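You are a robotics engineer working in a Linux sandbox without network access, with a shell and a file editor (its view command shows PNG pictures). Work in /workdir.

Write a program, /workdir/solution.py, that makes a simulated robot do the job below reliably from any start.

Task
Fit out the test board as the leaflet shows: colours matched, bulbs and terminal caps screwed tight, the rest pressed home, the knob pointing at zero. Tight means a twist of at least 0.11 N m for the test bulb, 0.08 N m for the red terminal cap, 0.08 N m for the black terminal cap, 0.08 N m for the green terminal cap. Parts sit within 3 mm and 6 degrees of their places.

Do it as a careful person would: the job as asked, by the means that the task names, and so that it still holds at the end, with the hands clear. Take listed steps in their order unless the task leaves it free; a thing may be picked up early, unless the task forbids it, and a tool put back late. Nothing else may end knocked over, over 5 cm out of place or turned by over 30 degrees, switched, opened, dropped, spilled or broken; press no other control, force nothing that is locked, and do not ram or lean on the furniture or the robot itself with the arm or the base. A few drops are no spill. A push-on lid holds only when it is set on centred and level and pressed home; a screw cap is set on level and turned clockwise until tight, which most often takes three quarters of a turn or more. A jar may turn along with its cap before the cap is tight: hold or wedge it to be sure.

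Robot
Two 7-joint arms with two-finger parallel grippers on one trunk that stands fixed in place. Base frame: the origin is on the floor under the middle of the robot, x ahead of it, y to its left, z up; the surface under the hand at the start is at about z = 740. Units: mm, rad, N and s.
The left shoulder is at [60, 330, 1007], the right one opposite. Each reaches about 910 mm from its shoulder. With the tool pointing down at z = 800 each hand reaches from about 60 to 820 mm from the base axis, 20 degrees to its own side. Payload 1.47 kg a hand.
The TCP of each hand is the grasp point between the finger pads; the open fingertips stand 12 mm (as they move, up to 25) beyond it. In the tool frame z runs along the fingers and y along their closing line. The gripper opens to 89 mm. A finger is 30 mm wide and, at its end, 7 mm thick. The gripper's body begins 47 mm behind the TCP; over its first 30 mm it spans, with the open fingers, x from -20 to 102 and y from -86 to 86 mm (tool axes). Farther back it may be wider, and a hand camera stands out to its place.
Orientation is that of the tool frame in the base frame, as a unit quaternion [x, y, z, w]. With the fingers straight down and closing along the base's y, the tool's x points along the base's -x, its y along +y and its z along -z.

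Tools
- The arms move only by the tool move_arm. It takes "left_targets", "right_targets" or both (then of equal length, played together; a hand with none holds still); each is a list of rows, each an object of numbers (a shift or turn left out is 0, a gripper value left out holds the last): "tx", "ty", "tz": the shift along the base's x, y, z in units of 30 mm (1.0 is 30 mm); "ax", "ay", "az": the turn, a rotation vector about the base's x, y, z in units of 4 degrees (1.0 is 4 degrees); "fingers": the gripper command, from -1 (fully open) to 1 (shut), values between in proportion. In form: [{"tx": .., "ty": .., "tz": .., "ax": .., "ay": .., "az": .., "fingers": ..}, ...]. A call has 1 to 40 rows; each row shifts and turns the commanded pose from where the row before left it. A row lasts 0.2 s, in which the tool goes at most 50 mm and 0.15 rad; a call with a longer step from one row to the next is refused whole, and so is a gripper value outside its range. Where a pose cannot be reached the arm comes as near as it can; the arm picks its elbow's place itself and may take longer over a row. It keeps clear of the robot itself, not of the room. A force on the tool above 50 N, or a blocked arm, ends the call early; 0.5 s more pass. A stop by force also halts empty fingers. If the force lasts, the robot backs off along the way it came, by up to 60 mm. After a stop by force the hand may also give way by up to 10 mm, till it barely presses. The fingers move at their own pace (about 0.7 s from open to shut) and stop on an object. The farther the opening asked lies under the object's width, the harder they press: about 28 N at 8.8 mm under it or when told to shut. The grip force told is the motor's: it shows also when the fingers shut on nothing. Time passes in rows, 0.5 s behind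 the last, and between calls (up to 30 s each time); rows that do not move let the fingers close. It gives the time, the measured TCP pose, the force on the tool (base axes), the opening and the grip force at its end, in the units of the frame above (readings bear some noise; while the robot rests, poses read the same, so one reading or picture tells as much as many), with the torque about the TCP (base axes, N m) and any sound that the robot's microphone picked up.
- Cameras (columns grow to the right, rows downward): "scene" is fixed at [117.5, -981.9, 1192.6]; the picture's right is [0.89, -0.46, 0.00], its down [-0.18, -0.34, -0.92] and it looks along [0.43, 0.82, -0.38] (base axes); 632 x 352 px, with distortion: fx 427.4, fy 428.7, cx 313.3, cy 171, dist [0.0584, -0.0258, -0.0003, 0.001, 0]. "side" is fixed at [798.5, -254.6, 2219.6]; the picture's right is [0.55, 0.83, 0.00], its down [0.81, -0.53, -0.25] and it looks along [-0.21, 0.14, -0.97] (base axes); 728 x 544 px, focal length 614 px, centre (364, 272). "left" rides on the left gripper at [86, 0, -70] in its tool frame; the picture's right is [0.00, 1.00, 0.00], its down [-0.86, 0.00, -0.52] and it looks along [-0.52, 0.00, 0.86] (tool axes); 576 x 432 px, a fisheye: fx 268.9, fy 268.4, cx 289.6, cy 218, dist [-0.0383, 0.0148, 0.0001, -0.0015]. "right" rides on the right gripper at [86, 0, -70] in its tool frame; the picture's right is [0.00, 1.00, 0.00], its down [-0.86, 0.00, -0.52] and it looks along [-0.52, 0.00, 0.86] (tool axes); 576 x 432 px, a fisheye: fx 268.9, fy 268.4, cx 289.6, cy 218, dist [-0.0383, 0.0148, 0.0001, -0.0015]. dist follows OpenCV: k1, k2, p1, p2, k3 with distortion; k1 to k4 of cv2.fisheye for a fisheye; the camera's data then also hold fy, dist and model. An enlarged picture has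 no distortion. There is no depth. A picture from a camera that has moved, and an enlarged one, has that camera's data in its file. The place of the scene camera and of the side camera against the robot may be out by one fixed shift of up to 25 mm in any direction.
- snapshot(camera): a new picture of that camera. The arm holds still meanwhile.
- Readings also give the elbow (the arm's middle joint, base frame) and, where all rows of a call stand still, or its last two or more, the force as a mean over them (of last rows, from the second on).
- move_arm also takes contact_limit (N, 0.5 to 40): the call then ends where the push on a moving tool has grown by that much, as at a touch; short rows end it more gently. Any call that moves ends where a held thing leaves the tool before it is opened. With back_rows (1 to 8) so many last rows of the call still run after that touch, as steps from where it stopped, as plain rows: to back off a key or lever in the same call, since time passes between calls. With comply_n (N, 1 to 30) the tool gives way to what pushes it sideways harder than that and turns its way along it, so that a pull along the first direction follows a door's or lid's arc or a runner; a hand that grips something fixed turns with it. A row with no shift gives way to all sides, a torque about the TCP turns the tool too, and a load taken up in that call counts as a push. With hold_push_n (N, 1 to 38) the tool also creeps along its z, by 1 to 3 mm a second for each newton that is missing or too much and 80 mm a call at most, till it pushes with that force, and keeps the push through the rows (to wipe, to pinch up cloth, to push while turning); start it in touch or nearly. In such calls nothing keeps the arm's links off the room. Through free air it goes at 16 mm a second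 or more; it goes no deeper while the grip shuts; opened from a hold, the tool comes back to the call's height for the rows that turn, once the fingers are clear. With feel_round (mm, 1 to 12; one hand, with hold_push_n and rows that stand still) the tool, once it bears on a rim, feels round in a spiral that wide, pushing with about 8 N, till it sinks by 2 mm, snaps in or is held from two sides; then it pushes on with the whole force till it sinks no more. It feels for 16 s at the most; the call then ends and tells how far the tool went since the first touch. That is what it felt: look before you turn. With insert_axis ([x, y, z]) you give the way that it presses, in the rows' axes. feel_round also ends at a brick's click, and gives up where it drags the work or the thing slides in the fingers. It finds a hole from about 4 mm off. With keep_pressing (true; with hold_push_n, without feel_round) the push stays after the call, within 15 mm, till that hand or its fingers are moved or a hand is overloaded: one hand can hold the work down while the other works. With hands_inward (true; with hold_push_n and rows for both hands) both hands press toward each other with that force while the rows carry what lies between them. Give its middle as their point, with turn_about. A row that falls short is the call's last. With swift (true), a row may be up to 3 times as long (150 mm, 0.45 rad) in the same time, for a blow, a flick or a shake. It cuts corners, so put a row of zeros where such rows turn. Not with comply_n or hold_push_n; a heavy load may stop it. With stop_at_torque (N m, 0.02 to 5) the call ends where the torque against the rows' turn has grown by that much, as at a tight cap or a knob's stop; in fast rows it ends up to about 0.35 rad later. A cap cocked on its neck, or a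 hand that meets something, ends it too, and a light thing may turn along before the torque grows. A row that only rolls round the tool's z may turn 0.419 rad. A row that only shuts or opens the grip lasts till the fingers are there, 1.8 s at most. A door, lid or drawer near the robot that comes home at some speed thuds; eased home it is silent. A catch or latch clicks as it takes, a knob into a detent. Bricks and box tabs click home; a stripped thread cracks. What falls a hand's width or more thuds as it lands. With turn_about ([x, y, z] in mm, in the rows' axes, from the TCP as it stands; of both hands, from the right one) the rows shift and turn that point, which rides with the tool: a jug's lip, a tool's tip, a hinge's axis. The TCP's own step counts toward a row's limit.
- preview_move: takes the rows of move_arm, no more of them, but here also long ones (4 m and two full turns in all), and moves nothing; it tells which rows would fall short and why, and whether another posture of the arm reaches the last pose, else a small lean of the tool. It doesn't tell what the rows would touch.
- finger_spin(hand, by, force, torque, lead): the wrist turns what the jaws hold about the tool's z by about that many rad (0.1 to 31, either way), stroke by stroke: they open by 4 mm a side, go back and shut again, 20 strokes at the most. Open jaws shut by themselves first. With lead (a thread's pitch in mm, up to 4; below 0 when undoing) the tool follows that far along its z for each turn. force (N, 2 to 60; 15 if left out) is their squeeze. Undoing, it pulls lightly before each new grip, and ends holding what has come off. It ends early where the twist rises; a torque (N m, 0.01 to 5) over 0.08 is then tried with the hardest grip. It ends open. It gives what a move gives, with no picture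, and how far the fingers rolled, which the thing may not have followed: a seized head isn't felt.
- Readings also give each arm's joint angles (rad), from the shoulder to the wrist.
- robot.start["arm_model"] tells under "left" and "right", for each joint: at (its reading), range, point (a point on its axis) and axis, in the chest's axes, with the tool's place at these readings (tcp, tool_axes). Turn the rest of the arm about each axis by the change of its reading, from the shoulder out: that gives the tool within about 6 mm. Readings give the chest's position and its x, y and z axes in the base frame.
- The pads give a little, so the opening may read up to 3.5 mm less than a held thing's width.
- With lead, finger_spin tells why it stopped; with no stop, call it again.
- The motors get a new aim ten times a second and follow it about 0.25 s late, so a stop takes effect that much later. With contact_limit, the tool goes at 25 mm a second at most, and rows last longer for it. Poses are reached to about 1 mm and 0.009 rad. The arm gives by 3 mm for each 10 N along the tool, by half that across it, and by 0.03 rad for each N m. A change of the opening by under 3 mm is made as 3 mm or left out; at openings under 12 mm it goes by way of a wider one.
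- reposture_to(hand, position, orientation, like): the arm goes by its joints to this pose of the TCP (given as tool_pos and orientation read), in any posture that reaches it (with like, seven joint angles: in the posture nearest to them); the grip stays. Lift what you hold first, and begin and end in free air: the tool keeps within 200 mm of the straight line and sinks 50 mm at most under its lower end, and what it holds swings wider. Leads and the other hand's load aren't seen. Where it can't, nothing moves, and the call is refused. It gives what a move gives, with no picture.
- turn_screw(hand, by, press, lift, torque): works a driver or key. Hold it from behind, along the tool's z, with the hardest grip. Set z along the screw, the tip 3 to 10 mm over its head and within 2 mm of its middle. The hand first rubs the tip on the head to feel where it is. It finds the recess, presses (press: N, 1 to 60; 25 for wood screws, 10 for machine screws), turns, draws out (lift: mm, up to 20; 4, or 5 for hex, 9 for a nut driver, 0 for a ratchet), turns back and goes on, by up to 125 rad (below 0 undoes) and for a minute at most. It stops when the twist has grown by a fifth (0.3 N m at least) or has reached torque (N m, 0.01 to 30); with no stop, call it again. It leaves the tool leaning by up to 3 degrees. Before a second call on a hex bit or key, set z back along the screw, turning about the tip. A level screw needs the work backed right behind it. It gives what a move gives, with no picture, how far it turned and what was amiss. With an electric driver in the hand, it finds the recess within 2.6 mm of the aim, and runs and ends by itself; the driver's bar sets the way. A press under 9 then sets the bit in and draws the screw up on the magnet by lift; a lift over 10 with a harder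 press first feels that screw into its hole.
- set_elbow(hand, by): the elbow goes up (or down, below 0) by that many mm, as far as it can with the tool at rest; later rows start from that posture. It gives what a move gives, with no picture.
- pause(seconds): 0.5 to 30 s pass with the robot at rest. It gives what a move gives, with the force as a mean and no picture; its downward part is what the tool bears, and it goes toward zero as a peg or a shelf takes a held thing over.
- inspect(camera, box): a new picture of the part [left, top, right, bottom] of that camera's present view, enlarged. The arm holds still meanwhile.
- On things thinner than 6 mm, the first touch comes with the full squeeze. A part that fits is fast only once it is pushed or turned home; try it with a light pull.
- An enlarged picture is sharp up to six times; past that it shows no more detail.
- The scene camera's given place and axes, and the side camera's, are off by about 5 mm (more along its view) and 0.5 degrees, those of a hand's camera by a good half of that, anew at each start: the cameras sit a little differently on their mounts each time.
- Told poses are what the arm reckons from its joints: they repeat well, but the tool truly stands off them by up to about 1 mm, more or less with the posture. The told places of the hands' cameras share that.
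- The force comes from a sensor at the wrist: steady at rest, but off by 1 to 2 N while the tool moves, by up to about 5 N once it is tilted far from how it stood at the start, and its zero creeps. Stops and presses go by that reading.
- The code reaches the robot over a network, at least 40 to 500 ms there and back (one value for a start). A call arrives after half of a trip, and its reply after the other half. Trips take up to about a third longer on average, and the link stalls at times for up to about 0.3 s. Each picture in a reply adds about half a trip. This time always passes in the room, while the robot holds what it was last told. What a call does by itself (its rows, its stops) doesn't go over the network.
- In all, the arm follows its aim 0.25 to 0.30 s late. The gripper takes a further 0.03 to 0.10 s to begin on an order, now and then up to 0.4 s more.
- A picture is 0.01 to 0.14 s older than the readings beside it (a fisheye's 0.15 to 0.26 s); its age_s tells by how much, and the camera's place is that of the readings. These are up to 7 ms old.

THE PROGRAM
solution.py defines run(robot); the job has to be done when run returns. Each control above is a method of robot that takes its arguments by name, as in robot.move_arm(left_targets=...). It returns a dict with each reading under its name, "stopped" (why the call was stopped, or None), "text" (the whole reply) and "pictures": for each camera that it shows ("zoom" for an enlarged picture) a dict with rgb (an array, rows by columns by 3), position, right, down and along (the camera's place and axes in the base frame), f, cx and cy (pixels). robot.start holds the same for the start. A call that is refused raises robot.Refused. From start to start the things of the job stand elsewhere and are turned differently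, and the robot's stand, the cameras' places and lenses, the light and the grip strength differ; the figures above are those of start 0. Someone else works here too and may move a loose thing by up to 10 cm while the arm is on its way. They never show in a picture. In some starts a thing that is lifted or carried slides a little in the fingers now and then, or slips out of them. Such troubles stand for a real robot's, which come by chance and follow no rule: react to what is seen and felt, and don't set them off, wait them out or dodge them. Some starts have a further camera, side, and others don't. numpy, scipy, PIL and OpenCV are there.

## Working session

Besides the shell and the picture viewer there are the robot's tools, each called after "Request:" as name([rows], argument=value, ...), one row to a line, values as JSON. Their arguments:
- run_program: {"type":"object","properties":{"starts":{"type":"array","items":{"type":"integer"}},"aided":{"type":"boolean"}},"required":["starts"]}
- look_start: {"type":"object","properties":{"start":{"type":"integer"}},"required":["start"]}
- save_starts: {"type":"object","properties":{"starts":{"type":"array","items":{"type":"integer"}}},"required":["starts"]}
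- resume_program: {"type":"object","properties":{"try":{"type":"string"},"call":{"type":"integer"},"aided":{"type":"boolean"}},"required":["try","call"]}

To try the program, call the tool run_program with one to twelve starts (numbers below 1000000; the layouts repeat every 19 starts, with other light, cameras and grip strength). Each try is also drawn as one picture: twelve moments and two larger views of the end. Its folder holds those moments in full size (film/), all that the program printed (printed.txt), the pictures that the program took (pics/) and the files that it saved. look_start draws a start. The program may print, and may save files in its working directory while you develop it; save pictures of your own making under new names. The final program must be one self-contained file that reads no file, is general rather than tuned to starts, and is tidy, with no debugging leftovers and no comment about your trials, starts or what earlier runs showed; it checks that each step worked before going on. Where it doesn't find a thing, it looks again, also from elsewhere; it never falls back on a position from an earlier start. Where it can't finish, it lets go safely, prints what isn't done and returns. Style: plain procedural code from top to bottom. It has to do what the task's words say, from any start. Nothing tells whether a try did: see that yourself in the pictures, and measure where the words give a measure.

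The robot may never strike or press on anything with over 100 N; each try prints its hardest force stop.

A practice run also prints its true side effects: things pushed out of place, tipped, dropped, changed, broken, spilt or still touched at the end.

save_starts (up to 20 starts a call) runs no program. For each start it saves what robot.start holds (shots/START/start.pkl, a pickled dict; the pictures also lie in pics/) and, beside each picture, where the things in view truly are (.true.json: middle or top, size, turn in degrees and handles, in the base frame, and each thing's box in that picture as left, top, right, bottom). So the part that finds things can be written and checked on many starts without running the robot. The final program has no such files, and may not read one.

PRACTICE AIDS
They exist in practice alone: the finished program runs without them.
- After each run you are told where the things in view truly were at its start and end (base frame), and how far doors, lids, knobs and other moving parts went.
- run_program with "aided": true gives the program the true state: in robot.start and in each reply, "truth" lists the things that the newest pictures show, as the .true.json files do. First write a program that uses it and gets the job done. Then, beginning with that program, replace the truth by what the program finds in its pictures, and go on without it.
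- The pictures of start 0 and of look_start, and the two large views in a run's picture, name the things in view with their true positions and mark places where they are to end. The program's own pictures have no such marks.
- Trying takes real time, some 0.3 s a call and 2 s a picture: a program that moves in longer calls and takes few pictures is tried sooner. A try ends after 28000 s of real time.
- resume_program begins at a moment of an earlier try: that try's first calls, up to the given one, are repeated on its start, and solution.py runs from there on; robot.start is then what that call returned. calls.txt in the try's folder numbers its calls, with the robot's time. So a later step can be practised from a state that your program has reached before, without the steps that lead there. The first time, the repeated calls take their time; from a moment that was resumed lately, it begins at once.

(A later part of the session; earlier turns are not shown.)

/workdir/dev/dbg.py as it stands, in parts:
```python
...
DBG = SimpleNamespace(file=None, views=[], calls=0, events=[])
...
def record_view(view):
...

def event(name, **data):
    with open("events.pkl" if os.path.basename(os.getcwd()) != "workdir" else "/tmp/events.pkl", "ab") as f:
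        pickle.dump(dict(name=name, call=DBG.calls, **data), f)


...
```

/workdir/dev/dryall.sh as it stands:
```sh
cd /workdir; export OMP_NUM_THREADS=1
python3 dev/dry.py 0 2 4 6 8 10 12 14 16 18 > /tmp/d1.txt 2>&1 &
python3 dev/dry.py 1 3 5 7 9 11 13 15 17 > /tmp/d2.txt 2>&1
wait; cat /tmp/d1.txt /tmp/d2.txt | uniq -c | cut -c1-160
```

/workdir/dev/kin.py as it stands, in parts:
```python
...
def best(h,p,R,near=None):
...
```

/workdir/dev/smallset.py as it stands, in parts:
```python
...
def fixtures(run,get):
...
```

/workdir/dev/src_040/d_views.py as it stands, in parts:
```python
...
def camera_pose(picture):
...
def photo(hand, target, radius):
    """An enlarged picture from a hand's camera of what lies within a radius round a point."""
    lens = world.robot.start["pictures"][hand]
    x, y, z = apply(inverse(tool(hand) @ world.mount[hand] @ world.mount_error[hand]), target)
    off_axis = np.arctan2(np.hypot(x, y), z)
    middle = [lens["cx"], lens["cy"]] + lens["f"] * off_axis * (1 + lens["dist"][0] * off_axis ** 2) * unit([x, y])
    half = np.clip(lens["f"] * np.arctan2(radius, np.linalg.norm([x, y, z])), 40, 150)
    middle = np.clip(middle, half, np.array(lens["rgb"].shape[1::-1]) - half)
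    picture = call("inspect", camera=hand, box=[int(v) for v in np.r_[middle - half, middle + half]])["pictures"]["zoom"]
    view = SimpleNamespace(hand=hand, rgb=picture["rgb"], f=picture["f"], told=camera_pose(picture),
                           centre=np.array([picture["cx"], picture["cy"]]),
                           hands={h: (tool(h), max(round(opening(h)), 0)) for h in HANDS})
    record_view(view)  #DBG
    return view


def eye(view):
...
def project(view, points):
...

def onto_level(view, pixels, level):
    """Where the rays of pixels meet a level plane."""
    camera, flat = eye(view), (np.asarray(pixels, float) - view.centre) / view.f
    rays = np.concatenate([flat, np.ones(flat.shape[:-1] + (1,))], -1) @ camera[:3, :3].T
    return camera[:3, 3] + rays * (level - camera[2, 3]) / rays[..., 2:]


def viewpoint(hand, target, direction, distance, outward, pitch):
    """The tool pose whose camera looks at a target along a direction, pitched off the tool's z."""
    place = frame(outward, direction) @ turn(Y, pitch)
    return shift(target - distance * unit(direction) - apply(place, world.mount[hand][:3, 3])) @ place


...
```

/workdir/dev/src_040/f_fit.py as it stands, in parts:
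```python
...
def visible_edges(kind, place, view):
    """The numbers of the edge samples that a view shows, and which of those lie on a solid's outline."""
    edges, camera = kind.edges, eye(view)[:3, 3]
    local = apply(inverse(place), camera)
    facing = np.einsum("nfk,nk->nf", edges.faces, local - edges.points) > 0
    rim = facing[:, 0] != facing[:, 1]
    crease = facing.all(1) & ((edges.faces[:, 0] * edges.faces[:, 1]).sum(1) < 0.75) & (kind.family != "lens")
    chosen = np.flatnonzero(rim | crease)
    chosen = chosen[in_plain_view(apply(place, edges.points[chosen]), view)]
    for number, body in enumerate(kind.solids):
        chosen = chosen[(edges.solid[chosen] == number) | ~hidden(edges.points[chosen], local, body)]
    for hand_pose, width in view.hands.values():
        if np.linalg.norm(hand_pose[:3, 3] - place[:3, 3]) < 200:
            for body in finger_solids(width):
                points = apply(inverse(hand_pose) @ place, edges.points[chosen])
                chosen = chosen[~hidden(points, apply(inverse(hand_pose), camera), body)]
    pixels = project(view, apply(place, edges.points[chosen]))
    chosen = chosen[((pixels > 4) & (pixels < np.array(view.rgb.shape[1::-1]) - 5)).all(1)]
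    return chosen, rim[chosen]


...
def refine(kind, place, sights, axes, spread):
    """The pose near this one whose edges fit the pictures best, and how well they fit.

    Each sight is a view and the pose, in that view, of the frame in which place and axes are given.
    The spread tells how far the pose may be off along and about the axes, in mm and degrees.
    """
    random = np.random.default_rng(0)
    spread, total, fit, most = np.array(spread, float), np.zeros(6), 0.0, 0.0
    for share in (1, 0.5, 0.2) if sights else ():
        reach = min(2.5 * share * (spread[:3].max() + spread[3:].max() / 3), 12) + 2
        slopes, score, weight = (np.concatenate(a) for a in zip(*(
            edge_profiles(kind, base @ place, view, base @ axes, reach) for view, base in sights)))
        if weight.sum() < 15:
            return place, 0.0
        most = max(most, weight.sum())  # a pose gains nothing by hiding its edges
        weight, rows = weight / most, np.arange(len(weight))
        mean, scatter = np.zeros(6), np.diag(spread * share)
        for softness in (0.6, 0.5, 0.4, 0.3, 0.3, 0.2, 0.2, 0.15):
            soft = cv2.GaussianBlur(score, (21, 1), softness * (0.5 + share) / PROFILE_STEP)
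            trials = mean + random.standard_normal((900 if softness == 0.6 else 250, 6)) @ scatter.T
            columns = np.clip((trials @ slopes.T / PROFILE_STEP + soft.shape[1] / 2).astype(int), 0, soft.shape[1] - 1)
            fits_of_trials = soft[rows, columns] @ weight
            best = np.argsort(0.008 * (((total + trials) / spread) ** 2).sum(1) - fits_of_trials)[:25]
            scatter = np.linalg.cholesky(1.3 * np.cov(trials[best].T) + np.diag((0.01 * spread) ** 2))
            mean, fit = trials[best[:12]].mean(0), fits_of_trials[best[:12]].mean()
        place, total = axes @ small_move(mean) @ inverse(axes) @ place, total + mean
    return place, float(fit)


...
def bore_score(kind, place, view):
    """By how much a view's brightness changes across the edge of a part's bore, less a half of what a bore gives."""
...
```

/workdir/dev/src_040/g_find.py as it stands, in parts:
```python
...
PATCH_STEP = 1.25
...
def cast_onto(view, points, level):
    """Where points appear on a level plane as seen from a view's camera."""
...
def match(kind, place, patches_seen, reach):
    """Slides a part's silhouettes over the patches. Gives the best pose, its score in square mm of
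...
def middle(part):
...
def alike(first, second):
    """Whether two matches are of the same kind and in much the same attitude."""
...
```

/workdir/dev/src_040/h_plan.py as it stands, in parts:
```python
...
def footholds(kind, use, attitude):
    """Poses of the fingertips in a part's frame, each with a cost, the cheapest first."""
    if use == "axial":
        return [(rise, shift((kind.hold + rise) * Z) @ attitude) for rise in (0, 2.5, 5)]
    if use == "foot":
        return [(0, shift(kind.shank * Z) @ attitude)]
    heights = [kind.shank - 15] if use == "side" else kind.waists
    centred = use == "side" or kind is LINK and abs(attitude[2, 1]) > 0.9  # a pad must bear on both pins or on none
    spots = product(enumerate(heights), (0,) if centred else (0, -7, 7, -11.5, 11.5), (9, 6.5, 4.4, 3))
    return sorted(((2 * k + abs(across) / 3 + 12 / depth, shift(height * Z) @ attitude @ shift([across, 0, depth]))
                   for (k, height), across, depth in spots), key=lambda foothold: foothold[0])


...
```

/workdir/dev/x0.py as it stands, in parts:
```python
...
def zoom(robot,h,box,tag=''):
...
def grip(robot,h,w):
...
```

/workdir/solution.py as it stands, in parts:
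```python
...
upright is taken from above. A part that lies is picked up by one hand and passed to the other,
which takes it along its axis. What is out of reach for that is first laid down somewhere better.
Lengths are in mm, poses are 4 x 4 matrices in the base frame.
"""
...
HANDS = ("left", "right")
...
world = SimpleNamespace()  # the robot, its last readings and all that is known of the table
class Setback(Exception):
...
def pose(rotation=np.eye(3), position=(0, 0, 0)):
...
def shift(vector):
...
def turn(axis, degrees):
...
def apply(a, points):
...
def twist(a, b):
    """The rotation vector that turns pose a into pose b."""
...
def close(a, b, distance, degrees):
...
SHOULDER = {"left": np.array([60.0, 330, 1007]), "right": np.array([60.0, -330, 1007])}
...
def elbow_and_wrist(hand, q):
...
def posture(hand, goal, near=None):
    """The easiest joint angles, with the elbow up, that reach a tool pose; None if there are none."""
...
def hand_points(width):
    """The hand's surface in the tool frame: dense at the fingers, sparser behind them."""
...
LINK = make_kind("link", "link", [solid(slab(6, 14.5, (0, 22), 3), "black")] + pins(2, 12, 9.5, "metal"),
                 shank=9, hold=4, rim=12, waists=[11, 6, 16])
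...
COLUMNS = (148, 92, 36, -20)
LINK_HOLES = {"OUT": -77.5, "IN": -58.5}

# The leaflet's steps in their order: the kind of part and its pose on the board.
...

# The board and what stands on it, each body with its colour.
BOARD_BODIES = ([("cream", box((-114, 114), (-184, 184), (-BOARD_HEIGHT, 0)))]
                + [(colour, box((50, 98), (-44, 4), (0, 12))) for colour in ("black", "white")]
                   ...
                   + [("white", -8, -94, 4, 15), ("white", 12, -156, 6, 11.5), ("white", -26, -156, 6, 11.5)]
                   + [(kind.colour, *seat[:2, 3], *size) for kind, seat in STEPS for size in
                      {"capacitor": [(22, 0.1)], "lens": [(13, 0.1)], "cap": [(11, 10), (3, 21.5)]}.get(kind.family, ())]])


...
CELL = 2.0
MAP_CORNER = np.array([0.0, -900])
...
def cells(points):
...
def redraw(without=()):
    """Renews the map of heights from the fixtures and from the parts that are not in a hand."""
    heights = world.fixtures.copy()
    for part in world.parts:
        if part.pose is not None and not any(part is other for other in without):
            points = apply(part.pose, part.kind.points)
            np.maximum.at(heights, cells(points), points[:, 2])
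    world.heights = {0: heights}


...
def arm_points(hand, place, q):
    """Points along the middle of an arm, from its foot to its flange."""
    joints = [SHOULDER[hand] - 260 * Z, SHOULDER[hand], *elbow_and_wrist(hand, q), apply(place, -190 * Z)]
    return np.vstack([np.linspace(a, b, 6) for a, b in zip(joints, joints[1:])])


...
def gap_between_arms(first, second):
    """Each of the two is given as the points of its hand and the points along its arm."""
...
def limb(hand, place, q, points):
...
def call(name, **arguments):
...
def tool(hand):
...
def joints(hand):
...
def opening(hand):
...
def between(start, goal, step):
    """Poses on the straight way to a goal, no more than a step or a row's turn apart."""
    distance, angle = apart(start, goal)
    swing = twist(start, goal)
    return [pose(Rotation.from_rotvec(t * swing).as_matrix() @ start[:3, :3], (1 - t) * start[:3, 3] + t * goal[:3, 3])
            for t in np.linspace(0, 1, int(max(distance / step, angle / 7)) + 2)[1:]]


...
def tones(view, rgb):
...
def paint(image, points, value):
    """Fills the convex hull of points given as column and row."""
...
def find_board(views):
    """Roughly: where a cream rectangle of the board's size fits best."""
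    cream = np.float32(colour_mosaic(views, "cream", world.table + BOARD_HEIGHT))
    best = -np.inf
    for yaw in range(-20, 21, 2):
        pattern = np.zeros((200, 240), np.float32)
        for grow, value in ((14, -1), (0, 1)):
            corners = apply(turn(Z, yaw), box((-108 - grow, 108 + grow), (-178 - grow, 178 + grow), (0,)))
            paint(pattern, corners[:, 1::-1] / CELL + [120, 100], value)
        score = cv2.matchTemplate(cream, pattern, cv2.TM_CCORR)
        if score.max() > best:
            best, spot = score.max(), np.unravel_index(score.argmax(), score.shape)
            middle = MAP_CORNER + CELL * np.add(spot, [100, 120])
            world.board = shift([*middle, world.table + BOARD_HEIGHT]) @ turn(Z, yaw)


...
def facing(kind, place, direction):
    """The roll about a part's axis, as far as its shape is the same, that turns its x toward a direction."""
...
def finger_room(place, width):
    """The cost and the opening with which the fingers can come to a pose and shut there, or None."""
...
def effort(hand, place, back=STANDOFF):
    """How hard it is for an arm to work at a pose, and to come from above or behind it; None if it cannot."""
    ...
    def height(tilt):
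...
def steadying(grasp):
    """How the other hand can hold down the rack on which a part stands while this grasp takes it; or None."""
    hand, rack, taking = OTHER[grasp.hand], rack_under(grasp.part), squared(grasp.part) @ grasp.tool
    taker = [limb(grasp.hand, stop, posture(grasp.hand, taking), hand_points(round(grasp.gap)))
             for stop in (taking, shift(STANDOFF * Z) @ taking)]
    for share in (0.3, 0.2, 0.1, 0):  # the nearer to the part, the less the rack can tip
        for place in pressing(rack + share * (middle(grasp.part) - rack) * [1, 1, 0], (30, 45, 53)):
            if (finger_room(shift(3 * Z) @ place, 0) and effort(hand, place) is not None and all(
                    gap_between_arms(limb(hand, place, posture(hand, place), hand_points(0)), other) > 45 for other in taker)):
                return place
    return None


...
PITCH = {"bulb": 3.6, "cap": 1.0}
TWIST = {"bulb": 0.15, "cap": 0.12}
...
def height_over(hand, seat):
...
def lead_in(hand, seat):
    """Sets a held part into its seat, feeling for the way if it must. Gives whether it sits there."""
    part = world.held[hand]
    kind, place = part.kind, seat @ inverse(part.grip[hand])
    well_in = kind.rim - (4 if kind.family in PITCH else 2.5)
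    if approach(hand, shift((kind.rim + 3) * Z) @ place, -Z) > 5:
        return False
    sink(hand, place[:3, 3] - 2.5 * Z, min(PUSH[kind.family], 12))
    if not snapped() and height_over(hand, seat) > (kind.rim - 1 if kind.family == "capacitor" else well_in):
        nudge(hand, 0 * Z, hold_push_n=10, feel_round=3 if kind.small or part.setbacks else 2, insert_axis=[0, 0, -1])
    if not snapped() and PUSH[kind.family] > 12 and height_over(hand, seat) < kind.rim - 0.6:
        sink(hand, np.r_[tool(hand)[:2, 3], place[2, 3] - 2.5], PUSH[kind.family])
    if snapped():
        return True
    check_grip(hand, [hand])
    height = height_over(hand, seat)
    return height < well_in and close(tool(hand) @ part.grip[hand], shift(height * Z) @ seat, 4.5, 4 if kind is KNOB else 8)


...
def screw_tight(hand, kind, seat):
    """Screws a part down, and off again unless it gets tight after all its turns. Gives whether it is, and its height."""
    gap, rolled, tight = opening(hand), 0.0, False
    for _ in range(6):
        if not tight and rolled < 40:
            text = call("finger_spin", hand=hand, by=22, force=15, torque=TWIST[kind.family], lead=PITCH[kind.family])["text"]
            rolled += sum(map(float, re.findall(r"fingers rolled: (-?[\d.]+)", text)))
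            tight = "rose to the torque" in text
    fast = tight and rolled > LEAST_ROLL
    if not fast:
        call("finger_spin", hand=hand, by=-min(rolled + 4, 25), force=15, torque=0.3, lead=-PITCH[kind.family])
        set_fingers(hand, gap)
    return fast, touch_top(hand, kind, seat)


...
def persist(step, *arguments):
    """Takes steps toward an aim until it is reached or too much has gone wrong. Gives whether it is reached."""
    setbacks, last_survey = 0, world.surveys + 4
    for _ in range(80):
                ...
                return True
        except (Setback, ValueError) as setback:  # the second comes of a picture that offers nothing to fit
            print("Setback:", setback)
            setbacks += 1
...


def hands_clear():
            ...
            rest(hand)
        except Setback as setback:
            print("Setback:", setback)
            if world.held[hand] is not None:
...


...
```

```bash
cd /workdir && grep -n onto_level dev/*.py | cut -c1-80; for f in dev/src/*.py; do awk -v f=$f 'length>120 && !/#DBG/ {print f":"NR": "$0}' $f; done; grep -n "view = SimpleNamespace" -A5 dev/src/d_views.py; cat dev/build.py
```

```text
dev/src/b_shapes.py:153:          + [(LINK, shift([LINK_HOLES[way], y, 16.4]) @ turn(Z, 90)) for way, y in zip(("OUT", "IN", "IN", "OUT"), COLUMNS)]
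dev/src/b_shapes.py:172:                       {"capacitor": [(22, 0.1)], "lens": [(13, 0.1)], "cap": [(11, 10), (3, 21.5)]}.get(kind.family, ())]])
dev/src/d_views.py:17:     picture = call("inspect", camera=hand, box=[int(v) for v in np.r_[middle - half, middle + half]])["pictures"]["zoom"]
dev/src/f_fit.py:121:     crop = cv2.warpAffine(view.rgb, np.column_stack([zoom * np.eye(2), -corner]), (128, 128), borderMode=cv2.BORDER_REPLICATE)
dev/src/f_fit.py:127:         body, *two_pins = (project(view, apply(place @ turn(Z, roll), s.points)) * zoom - corner - 4 for s in kind.solids)
dev/src/f_fit.py:160:     inner, outer = tones(view, cv2.remap(smooth, pixels, None, cv2.INTER_LINEAR, borderMode=cv2.BORDER_REPLICATE))[..., 2]
dev/src/g_find.py:34:     usable = paint(np.zeros(shape, np.uint8), (cast_onto(view, world.table_top, spot[2]) - corner)[:, ::-1] / PATCH_STEP, 1)
dev/src/g_find.py:91:     return min([-cv2.pointPolygonTest(np.float32(rack[::2, :2]), spot[:2].tolist(), True) for rack in world.racks] + [99])
dev/src/g_find.py:149:     merits = [fit + 0.3 * np.mean([np.clip(bore_score(kind, place, view), 0, 1) for view in views]) for place, fit in options]
dev/src/g_find.py:164:         tilt = np.degrees(np.linalg.norm(place[:3, 2] - part.pose[:3, 2] if part.kind.round else twist(part.pose, place)))
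dev/src/g_find.py:186:             rough = sorted((match(kind, place, patches_seen, reach) for place in poses(kind, spot)), key=lambda f: -f.score)
dev/src/g_find.py:198:             found = max([found] + [match(found.kind, place, patches_seen, 4) for place in trials], key=lambda f: f.score)
dev/src/g_find.py:212:         if (f.score > 0.65 * found[0].score and np.linalg.norm((middle(f) - middle(found[0]))[:2]) < found[0].kind.radius
dev/src/h_plan.py:99:             if (best is None or cost + extra < best.cost) and apply(own @ tips, [15 * X, -15 * X])[:, 2].min() > world.table + 1.2:
dev/src/h_plan.py:216:     return [part for part in world.parts if part.pose is not None and not part.done and (kind is None or part.kind is kind)]
dev/src/h_plan.py:254:                     gap_between_arms(limb(hand, place, posture(hand, place), hand_points(0)), other) > 45 for other in taker)):
dev/src/h_plan.py:266:     for way in sorted(ways, key=lambda way: np.linalg.norm(way) + rolls * np.linalg.norm(np.cross(way, part.pose[:3, 2]))):
dev/src/i_work.py:403:     return height < well_in and close(tool(hand) @ part.grip[hand], shift(height * Z) @ seat, 4.5, 4 if kind is KNOB else 8)
dev/src/i_work.py:429:     """Screws a part down, and off again unless it gets tight after all its turns. Gives whether it is, and its height."""
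dev/src/i_work.py:433:             text = call("finger_spin", hand=hand, by=22, force=15, torque=TWIST[kind.family], lead=PITCH[kind.family])["text"]
18:    view = SimpleNamespace(hand=hand, rgb=picture["rgb"], f=picture["f"], told=camera_pose(picture),
19-                           centre=np.array([picture["cx"], picture["cy"]]),
20-                           hands={h: (tool(h), max(round(opening(h)), 0)) for h in HANDS})
21-    record_view(view)  #DBG
22-    return view
23-
import sys,glob,re
final='final' in sys.argv
s=''.join(open(f).read() for f in sorted(glob.glob('/workdir/dev/src/*.py')))
if final: s=''.join(l for l in s.splitlines(True) if '#DBG' not in l)
else:
    for a in sys.argv[1:]: s+='\n\n'+open(a).read()
    s+=open('/workdir/dev/dbg.py').read()
open('/workdir/solution.py','w').write(s)
compile(s,'solution.py','exec'); print(len(s.splitlines()),'lines')
```

```bash
cd /workdir && python3 - <<'E'
def sub(f,a,b):
    f='dev/src/'+f+'.py'
    s=open(f).read(); assert s.count(a)==1,(f,a,s.count(a)); open(f,'w').write(s.replace(a,b))
sub('a_base','''which takes it along its axis. What is out of reach for that is first laid down somewhere better.
''','''which takes it along its axis. What is out of reach for that is first laid down somewhere better,
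and what sticks in a rack is rocked loose while the other hand holds the rack down.
''')
sub('b_shapes','''LINK_HOLES = {"OUT": -77.5, "IN": -58.5}
''','''OUT, IN = -77.5, -58.5  # the two places of a link
''')
sub('b_shapes','''[(LINK, shift([LINK_HOLES[way], y, 16.4]) @ turn(Z, 90)) for way, y in zip(("OUT", "IN", "IN", "OUT"), COLUMNS)]''',
 '''[(LINK, shift([x, y, 16.4]) @ turn(Z, 90)) for x, y in zip((OUT, IN, IN, OUT), COLUMNS)]''')
sub('b_shapes','''# The board and what stands on it, each body with its colour.
''','''# The radius and height of what has a part's colour at its seat.
SEAT_MARKS = {"capacitor": [(22, 0.1)], "lens": [(13, 0.1)], "cap": [(11, 10), (3, 21.5)]}

# The board and what stands on it, each body with its colour.
''')
sub('b_shapes','''                   + [(kind.colour, *seat[:2, 3], *size) for kind, seat in STEPS for size in
                      {"capacitor": [(22, 0.1)], "lens": [(13, 0.1)], "cap": [(11, 10), (3, 21.5)]}.get(kind.family, ())]])
''','''                   + [(kind.colour, *seat[:2, 3], *size)
                      for kind, seat in STEPS for size in SEAT_MARKS.get(kind.family, ())]])
''')
sub('c_motion','''    heights = world.fixtures.copy()
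''','''    tops = world.fixtures.copy()
''')
sub('c_motion','''            np.maximum.at(heights, cells(points), points[:, 2])
    world.heights = {0: heights}
''','''            np.maximum.at(tops, cells(points), points[:, 2])
    world.heights = {0: tops}
''')
sub('c_motion','''    joints = [SHOULDER[hand] - 260 * Z, SHOULDER[hand], *elbow_and_wrist(hand, q), apply(place, -190 * Z)]
    return np.vstack([np.linspace(a, b, 6) for a, b in zip(joints, joints[1:])])
''','''    bends = [SHOULDER[hand] - 260 * Z, SHOULDER[hand], *elbow_and_wrist(hand, q), apply(place, -190 * Z)]
    return np.vstack([np.linspace(a, b, 6) for a, b in zip(bends, bends[1:])])
''')
sub('c_motion','''    swing = twist(start, goal)
    return [pose(Rotation.from_rotvec(t * swing)''','''    whole = twist(start, goal)
    return [pose(Rotation.from_rotvec(t * whole)''')
sub('d_views','''    middle = [lens["cx"]''','''    pixel = [lens["cx"]''')
sub('d_views','''    middle = np.clip(middle, half, np.array(lens["rgb"].shape[1::-1]) - half)
    picture = call("inspect", camera=hand, box=[int(v) for v in np.r_[middle - half, middle + half]])["pictures"]["zoom"]
    view = SimpleNamespace(hand=hand, rgb=picture["rgb"], f=picture["f"], told=camera_pose(picture),
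                           centre=np.array([picture["cx"], picture["cy"]]),
                           hands={h: (tool(h), max(round(opening(h)), 0)) for h in HANDS})
    record_view(view)  #DBG
    return view
''','''    pixel = np.clip(pixel, half, np.array(lens["rgb"].shape[1::-1]) - half)
    picture = call("inspect", camera=hand, box=[int(v) for v in np.r_[pixel - half, pixel + half]])["pictures"]["zoom"]
    return SimpleNamespace(hand=hand, rgb=picture["rgb"], f=picture["f"], told=camera_pose(picture),
                           centre=np.array([picture["cx"], picture["cy"]]),
                           hands={h: (tool(h), max(round(opening(h)), 0)) for h in HANDS})
''')
s=open('dev/src/d_views.py').read(); a=s.index('def onto_level'); b=s.index('def viewpoint'); open('dev/src/d_views.py','w').write(s[:a]+s[b:])
d=open('dev/dbg.py').read()
d=d.replace('''def event(name''','''plain_photo = photo


def photo(*arguments):
    view = plain_photo(*arguments)
    record_view(view)
    return view


def event(name''',1); open('dev/dbg.py','w').write(d)
sub('e_scene','''            middle = MAP_CORNER + CELL * np.add(spot, [100, 120])
            world.board = shift([*middle,''','''            centre = MAP_CORNER + CELL * np.add(spot, [100, 120])
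            world.board = shift([*centre,''')
sub('f_fit','''    facing = np.einsum("nfk,nk->nf", edges.faces, local - edges.points) > 0
    rim = facing[:, 0] != facing[:, 1]
    crease = facing.all(1)''','''    front = np.einsum("nfk,nk->nf", edges.faces, local - edges.points) > 0
    rim = front[:, 0] != front[:, 1]
    crease = front.all(1)''')
sub('f_fit','''    crop = cv2.warpAffine(view.rgb, np.column_stack([zoom * np.eye(2), -corner]), (128, 128), borderMode=cv2.BORDER_REPLICATE)
''','''    crop = cv2.warpAffine(view.rgb, np.column_stack([zoom * np.eye(2), -corner]), (128, 128),
                          borderMode=cv2.BORDER_REPLICATE)
''')
sub('f_fit','''        body, *two_pins = (project(view, apply(place @ turn(Z, roll), s.points)) * zoom - corner - 4 for s in kind.solids)
''','''        rolled = place @ turn(Z, roll)
        body, *two_pins = (project(view, apply(rolled, s.points)) * zoom - corner - 4 for s in kind.solids)
''')
sub('f_fit','''    inner, outer = tones(view, cv2.remap(smooth, pixels, None, cv2.INTER_LINEAR, borderMode=cv2.BORDER_REPLICATE))[..., 2]
''','''    rgb = cv2.remap(smooth, pixels, None, cv2.INTER_LINEAR, borderMode=cv2.BORDER_REPLICATE)
    inner, outer = tones(view, rgb)[..., 2]
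''')
sub('g_find','''    usable = paint(np.zeros(shape, np.uint8), (cast_onto(view, world.table_top, spot[2]) - corner)[:, ::-1] / PATCH_STEP, 1)
''','''    usable = np.zeros(shape, np.uint8)
    paint(usable, (cast_onto(view, world.table_top, spot[2]) - corner)[:, ::-1] / PATCH_STEP, 1)
''')
sub('g_find','''    return min([-cv2.pointPolygonTest(np.float32(rack[::2, :2]), spot[:2].tolist(), True) for rack in world.racks] + [99])
''','''    return min((-cv2.pointPolygonTest(np.float32(rack[::2, :2]), spot[:2].tolist(), True) for rack in world.racks),
               default=np.inf)
''')
sub('g_find','''    merits = [fit + 0.3 * np.mean([np.clip(bore_score(kind, place, view), 0, 1) for view in views]) for place, fit in options]
''','''    merits = [fit + 0.3 * np.mean([np.clip(bore_score(kind, place, view), 0, 1) for view in views])
              for place, fit in options]
''')
sub('g_find','''        tilt = np.degrees(np.linalg.norm(place[:3, 2] - part.pose[:3, 2] if part.kind.round else twist(part.pose, place)))
''','''        tilt = np.degrees(np.linalg.norm((place - part.pose)[:3, 2] if part.kind.round else twist(part.pose, place)))
''')
sub('g_find','''            rough = sorted((match(kind, place, patches_seen, reach) for place in poses(kind, spot)), key=lambda f: -f.score)
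            found += [match(kind, f.pose, patches_seen, 5) for f in rough[:16]]
''','''            rough = [match(kind, place, patches_seen, reach) for place in poses(kind, spot)]
            found += [match(kind, f.pose, patches_seen, 5) for f in sorted(rough, key=lambda f: -f.score)[:16]]
''')
sub('g_find','''            found = max([found] + [match(found.kind, place, patches_seen, 4) for place in trials], key=lambda f: f.score)
''','''            found = max(found, *(match(found.kind, place, patches_seen, 4) for place in trials), key=lambda f: f.score)
''')
sub('g_find','''        if (f.score > 0.65 * found[0].score and np.linalg.norm((middle(f) - middle(found[0]))[:2]) < found[0].kind.radius
                and not any(alike(f, other) for other in distinct)):
''','''        if (f.score > 0.65 * found[0].score and not any(alike(f, other) for other in distinct)
                and np.linalg.norm((middle(f) - middle(found[0]))[:2]) < found[0].kind.radius):
''')
sub('h_plan','''            if (best is None or cost + extra < best.cost) and apply(own @ tips, [15 * X, -15 * X])[:, 2].min() > world.table + 1.2:
''','''            cheaper = best is None or cost + extra < best.cost
            if cheaper and apply(own @ tips, [15 * X, -15 * X])[:, 2].min() > world.table + 1.2:
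''')
sub('h_plan','''    return [part for part in world.parts if part.pose is not None and not part.done and (kind is None or part.kind is kind)]
''','''    return [part for part in world.parts
            if part.pose is not None and not part.done and (kind is None or part.kind is kind)]
''')
sub('h_plan','''            if (finger_room(shift(3 * Z) @ place, 0) and effort(hand, place) is not None and all(
                    gap_between_arms(limb(hand, place, posture(hand, place), hand_points(0)), other) > 45 for other in taker)):
                return place
''','''            if finger_room(shift(3 * Z) @ place, 0) and effort(hand, place) is not None:
                holder = limb(hand, place, posture(hand, place), hand_points(0))
                if all(gap_between_arms(holder, other) > 45 for other in taker):
                    return place
''')
sub('h_plan','''    for way in sorted(ways, key=lambda way: np.linalg.norm(way) + rolls * np.linalg.norm(np.cross(way, part.pose[:3, 2]))):
''','''    ways.sort(key=lambda way: np.linalg.norm(way) + rolls * np.linalg.norm(np.cross(way, part.pose[:3, 2])))
    for way in ways:
''')
sub('i_work','''    height = height_over(hand, seat)
''','''    height, own = height_over(hand, seat), tool(hand) @ part.grip[hand]
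''')
sub('i_work','''    return height < well_in and close(tool(hand) @ part.grip[hand], shift''','''    return height < well_in and close(own, shift''')
sub('i_work','''    """Screws a part down, and off again unless it gets tight after all its turns. Gives whether it is, and its height."""
    gap, rolled, tight = opening(hand), 0.0, False
''','''    """Screws a part down, and off again if it seems cocked. Gives whether it is tight, and its height."""
    gap, pitch, rolled, tight = opening(hand), PITCH[kind.family], 0.0, False
''')
sub('i_work','''torque=TWIST[kind.family], lead=PITCH[kind.family])''','''torque=TWIST[kind.family], lead=pitch)''')
sub('i_work','''lead=-PITCH[kind.family])''','''lead=-pitch)''')
sub('i_work','''    except Setback as setback:
        print("Nothing is done:", setback)''','''    except (Setback, ValueError) as setback:
        print("Nothing is done:", setback)''')
E
sed -i 's/\btrials\b/guesses/g; s/fits_of_trials/fits_of_guesses/g' dev/src/f_fit.py dev/src/g_find.py
python3 dev/build.py final && python3 dev/lint.py && awk 'length>120 {print NR": "$0}' solution.py; grep -n "#" solution.py | grep -v "^[0-9]*:# ---" | cut -c1-170
```

```text
2301 lines
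unused top: ['run']
twice: []
shadows in footholds {'heights'}
attrs never read: set()
2302 lines; longest 120 over 120: 0
723 # Bounds of log(red / green), log(green / blue) and log brightness.
740     red, green, blue = np.moveaxis(np.log(rgb[..., :3] + np.float32(4)), -1, 0)
28:world = SimpleNamespace()  # the robot, its last readings and all that is known of the table
260:# A part's z runs up its axis from the face that meets its seat; its pins lie along its y.
314:# The board's frame lies in the middle of its face, x away from the robot.
317:OUT, IN = -77.5, -58.5  # the two places of a link
319:# The leaflet's steps in their order: the kind of part and its pose on the board.
331:# The radius and height of what has a part's colour at its seat.
334:# The board and what stands on it, each body with its colour.
353:ROOMY = 12  # clearance for travelling
723:# Bounds of log(red / green), log(green / blue) and log brightness.
1050:        most = max(most, weight.sum())  # a pose gains nothing by hiding its edges
1414:# A grasp's use is "axial" (from the top, ready to set the part in), "side" or "foot" (by the shank, across or along
1415:# it, ready to pass it on) or "carry" (anyhow, only to lay it elsewhere). A grip is a part's pose in the tool frame.
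1418:SURE_DEPTH = 2.5  # a grasp must still hold if the fingers stop this much too early
1422:FINGER_ROOM = ((18, 4, 0), (12, 2, 3), (14, 0, 6), (7, 2, 9), (5, 0, 16))  # spare opening, margin, cost
1467:    centred = use == "side" or kind is LINK and abs(attitude[2, 1]) > 0.9  # a pad must bear on both pins or on none
1663:    for share in (0.3, 0.2, 0.1, 0):  # the nearer to the part, the less the rack can tip
1978:    # A part that has swivelled in the fingers touches early, but gives way at a second touch.
2046:LEAST_ROLL = 12.0  # rad; a thread that gets tight sooner is cocked
2047:HEIGHT_DOUBT = 4.0  # by which a height felt with an arm may be out
2048:PUSH = {"fuse": 24, "capacitor": 24, "link": 12, "knob": 8, "lens": 6, "bulb": 5, "cap": 5}  # with the part in the grip
2049:GIVE_UP, GIVE_OUT = 0.85, 0.27  # mm by which an arm gives for each newton that it bears
2086:            return  # stopped, and so eased already
2263:        except (Setback, ValueError) as setback:  # the second comes of a picture that offers nothing to fit
```

```bash
cd /workdir && python3 - <<'E'
def sub(f,a,b):
    f='dev/src/'+f+'.py'
    s=open(f).read(); assert s.count(a)==1,(f,a,s.count(a)); open(f,'w').write(s.replace(a,b))
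sub('h_plan','''    heights = [kind.shank - 15] if''','''    levels = [kind.shank - 15] if''')
sub('h_plan','''product(enumerate(heights),''','''product(enumerate(levels),''')
E
python3 dev/build.py && (timeout 560 bash dev/dryall.sh); ls -d runs/*/ | sed 's/.*start//; s/\///' | awk '{print $1%19}' | sort -n | uniq -c | tr '\n' ' '; ls runs/040_start204/pics | head -5; df -h /workdir | tail -1
```

```text
2393 lines
      1 0 calls 314 time 787 cpu 28 []
      1 2 calls 341 time 861 cpu 55 []
      1 4 calls 347 time 877 cpu 34 []
      1 6 calls 306 time 777 cpu 49 []
      1 8 calls 330 time 845 cpu 34 []
      1 10 calls 344 time 873 cpu 76 []
      1 Setback: the link had to be dragged free
      1 12 calls 363 time 926 cpu 31 []
     30 Setback: the black capacitor did not come free
      1 14 calls 915 time 2023 cpu 49 ['black capacitor']
      1 16 calls 313 time 792 cpu 29 []
      1 Setback: the link had to be dragged free
      1 18 calls 359 time 906 cpu 56 []
      1 1 calls 352 time 889 cpu 34 []
      1 3 calls 306 time 777 cpu 28 []
      1 5 calls 333 time 855 cpu 34 []
      1 7 calls 328 time 835 cpu 34 []
      1 Setback: the link had to be dragged free
      1 9 calls 346 time 873 cpu 35 []
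      1 11 calls 356 time 918 cpu 82 []
      1 13 calls 301 time 753 cpu 27 []
      1 15 calls 340 time 860 cpu 77 []
      2 Setback: the link had to be dragged free
      1 17 calls 347 time 886 cpu 30 []
     16 0       8 1       5 2       7 3       6 4       6 5       3 6       4 7       5 8       6 9       5 10       4 11       4 12       2 13      31 14       2 15       4 16       3 17       3 18 000_left.json
000_left.png
000_right.json
000_right.png
000_scene.json
/dev/vda        252G  5.6G   76G   7% /
```

```bash
cd /workdir && ls runs/040_start204/pics | sed -n 5,20p; python3 - <<'E'
import glob,re,cv2,numpy as np,json,os
best={}
for d in sorted(glob.glob('runs/*_start*')):
    n=int(d.split('start')[1]); z=sorted(glob.glob(d+'/pics/*zoom.png'))
    if len(z)>24 and int(d[5:8])>=12: best[n%19]=(d,z)
tiles=[]
for k in range(19):
    if k not in best: print('none',k); continue
    d,z=best[k]
    sc=[]
    for f in z[:24]:
        im=cv2.imread(f); g=im[::6,::6].astype(float)
        sc.append((((g.max(2)-g.min(2))<18)&(g.mean(2)>150)).mean())
    im=cv2.imread(z[int(np.argmax(sc))]); im=cv2.resize(im,(390,390),interpolation=cv2.INTER_AREA)
    cv2.putText(im,f'{k} {d[5:]}',(4,380),0,0.6,(0,255,255),2); tiles.append(im)
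while len(tiles)%5: tiles.append(0*tiles[0])
cv2.imwrite('pics/a.png',np.vstack([np.hstack(tiles[i:i+5]) for i in range(0,len(tiles),5)]))
E
```

```text
000_scene.json
000_scene.png
000_side.json
000_side.png
004_zoom.json
004_zoom.png
006_zoom.json
006_zoom.png
008_zoom.json
008_zoom.png
011_zoom.json
011_zoom.png
013_zoom.json
013_zoom.png
015_zoom.json
015_zoom.png
```

View /workdir/pics/a.png

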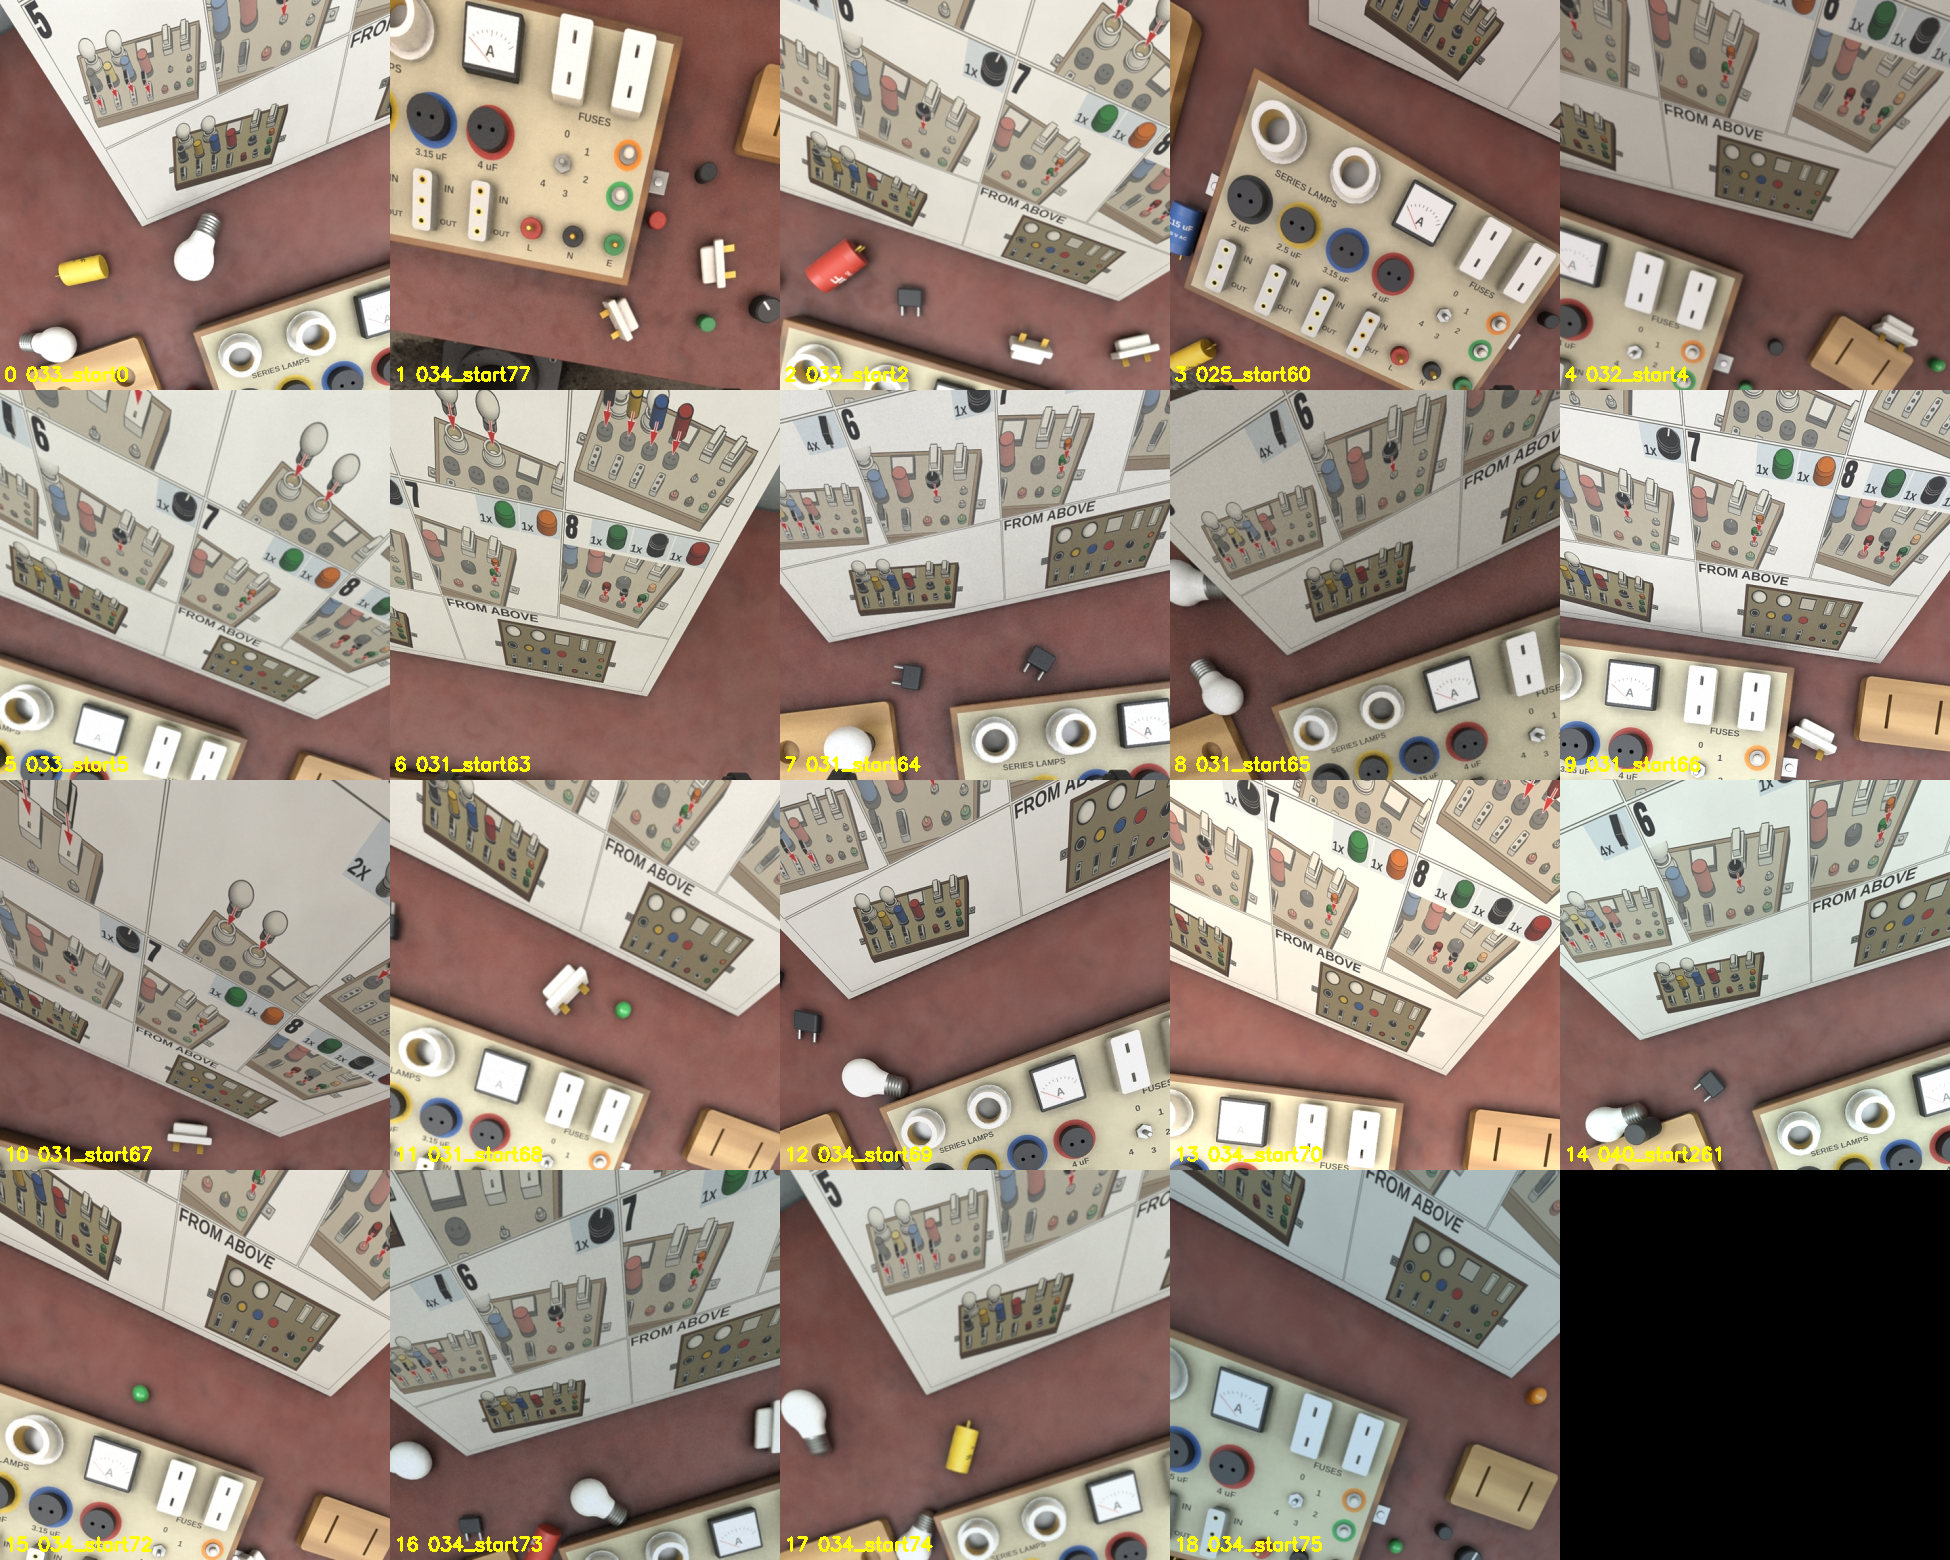

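```bash
cd /workdir && OMP_NUM_THREADS=2 timeout 550 python3 - <<'E'
import glob,re,cv2,numpy as np,json,os
best={}
for d in sorted(glob.glob('runs/*_start*')):
    n=int(d.split('start')[1]); z=sorted(glob.glob(d+'/pics/[0-9][0-9][0-9]_zoom.png'))
    if len(z)>24 and int(d[5:8])>=12: best[n%19]=(d,z)
sift=cv2.SIFT_create(4000)
def white(f):
    g=cv2.imread(f)[::6,::6].astype(float); return (((g.max(2)-g.min(2))<18)&(g.mean(2)>150)).mean()
z=best[15][1][:24]; ref=cv2.imread(z[int(np.argmax([white(f) for f in z]))]); sx,sy=ref.shape[1]/390,ref.shape[0]/390
quad=np.float32([[222,78],[325,133],[303,205],[195,142]])*np.float32([sx,sy])
out=np.float32([[0,0],[380,0],[380,250],[0,250]]); H0=cv2.getPerspectiveTransform(quad,out)
mask=np.zeros(ref.shape[:2],np.uint8); cv2.fillConvexPoly(mask,np.int32(np.float32([[0,0],[390,0],[390,150],[330,222],[0,60]])*[sx,sy]),255)
k0,d0=sift.detectAndCompute(cv2.cvtColor(ref,6),mask)
tiles=[]
for k in range(19):
    d,z=best[k]; top=(0,None)
    for f in [z[i] for i in (1,2,3,13,14,15,16)]:
        im=cv2.imread(f); k1,d1=sift.detectAndCompute(cv2.cvtColor(im,6),None)
        if d1 is None or len(k1)<10: continue
        m=[a for a,b in cv2.BFMatcher().knnMatch(d0,d1,2) if a.distance<0.75*b.distance]
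        if len(m)<12: continue
        H,inl=cv2.findHomography(np.float32([k1[a.trainIdx].pt for a in m]),np.float32([k0[a.queryIdx].pt for a in m]),cv2.RANSAC,3)
        if H is None: continue
        w=cv2.warpPerspective(im,H0@H,(380,250)); sc=inl.sum()*((w.max(2)>0).mean()>0.99)
        if sc>top[0]: top=(sc,w)
    w=top[1] if top[1] is not None else np.zeros((250,380,3),np.uint8)
    w=np.uint8(np.clip(w*(140/max(np.median(w),1)),0,255)); cv2.putText(w,str(k),(4,20),0,0.7,(0,0,255),2); tiles.append(w)
tiles.append(0*tiles[0])
cv2.imwrite('pics/a.png',np.vstack([np.hstack(tiles[i:i+4]) for i in range(0,20,4)]))
E
```

```text
(no output)
```

View /workdir/pics/a.png

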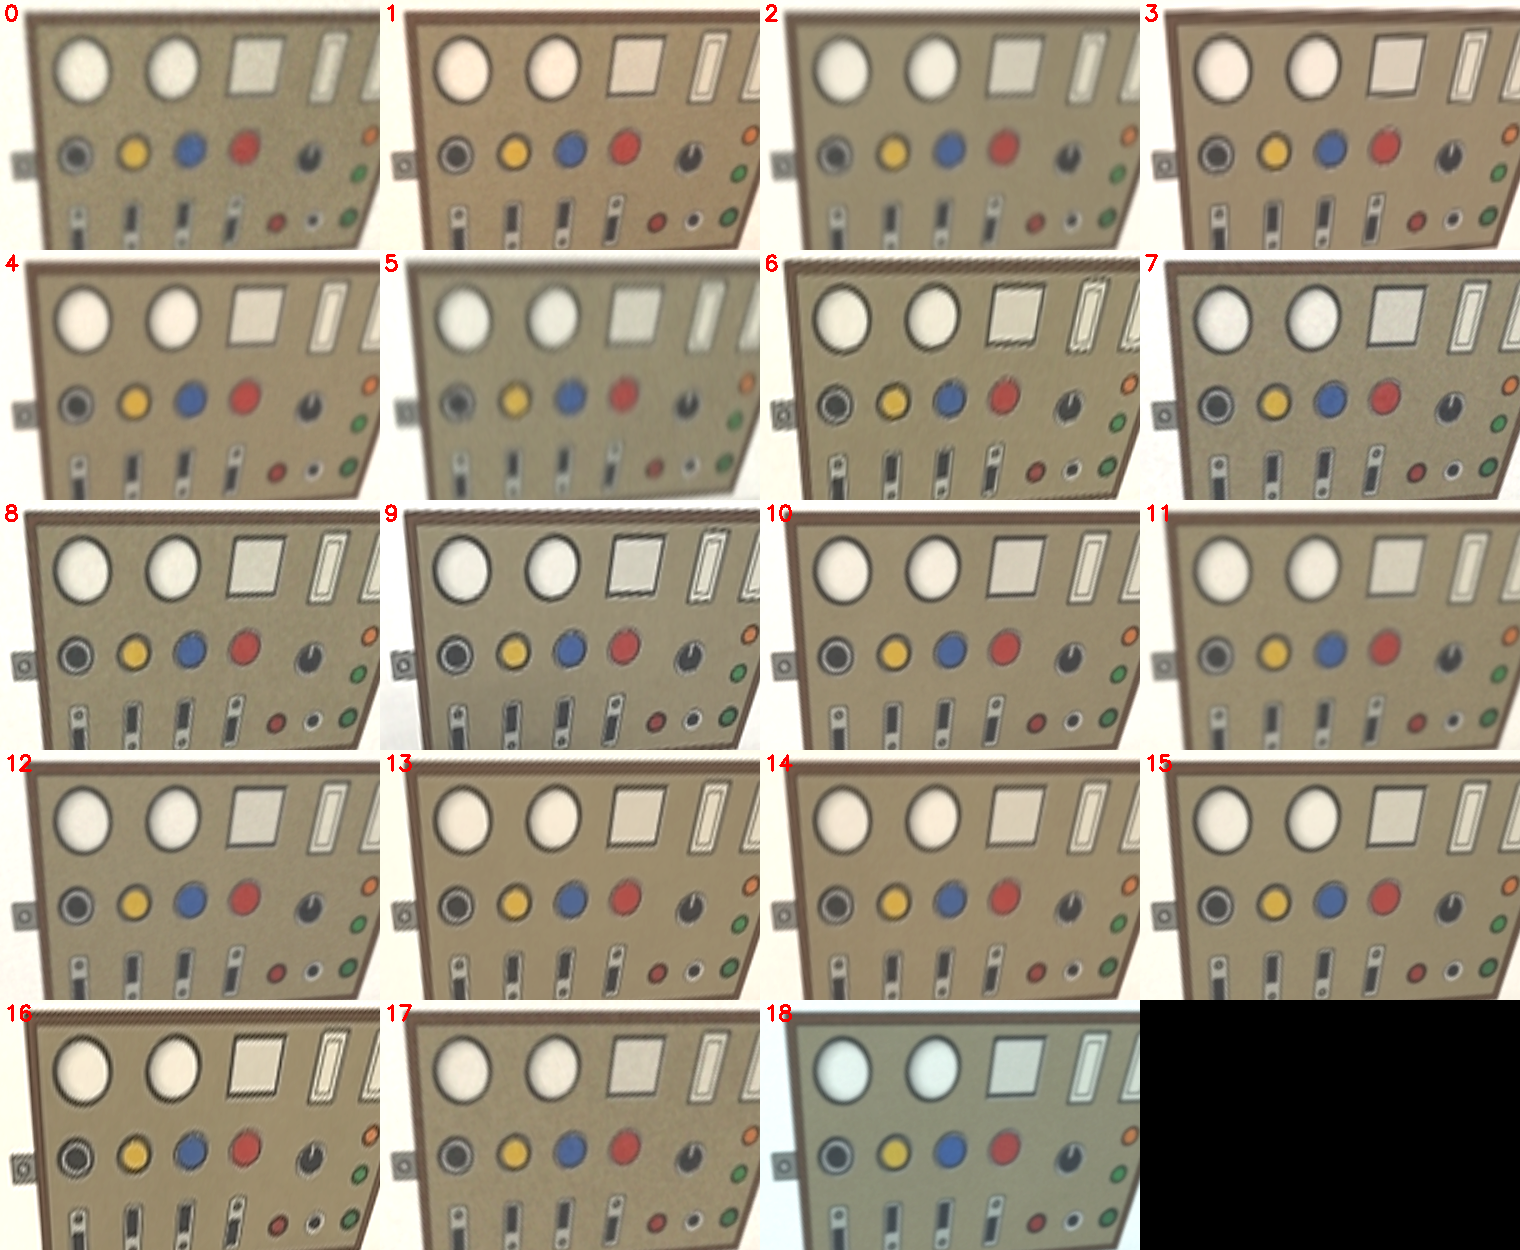

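```bash
cd /workdir && python3 dev/build.py final && python3 dev/lint.py && rm -rf dev/src_041 && cp -r dev/src dev/src_041 && cp solution.py dev/final_041.py
```

```text
2301 lines
unused top: ['run']
twice: []
attrs never read: set()
2302 lines; longest 120 over 120: 0
723 # Bounds of log(red / green), log(green / blue) and log brightness.
740     red, green, blue = np.moveaxis(np.log(rgb[..., :3] + np.float32(4)), -1, 0)
```

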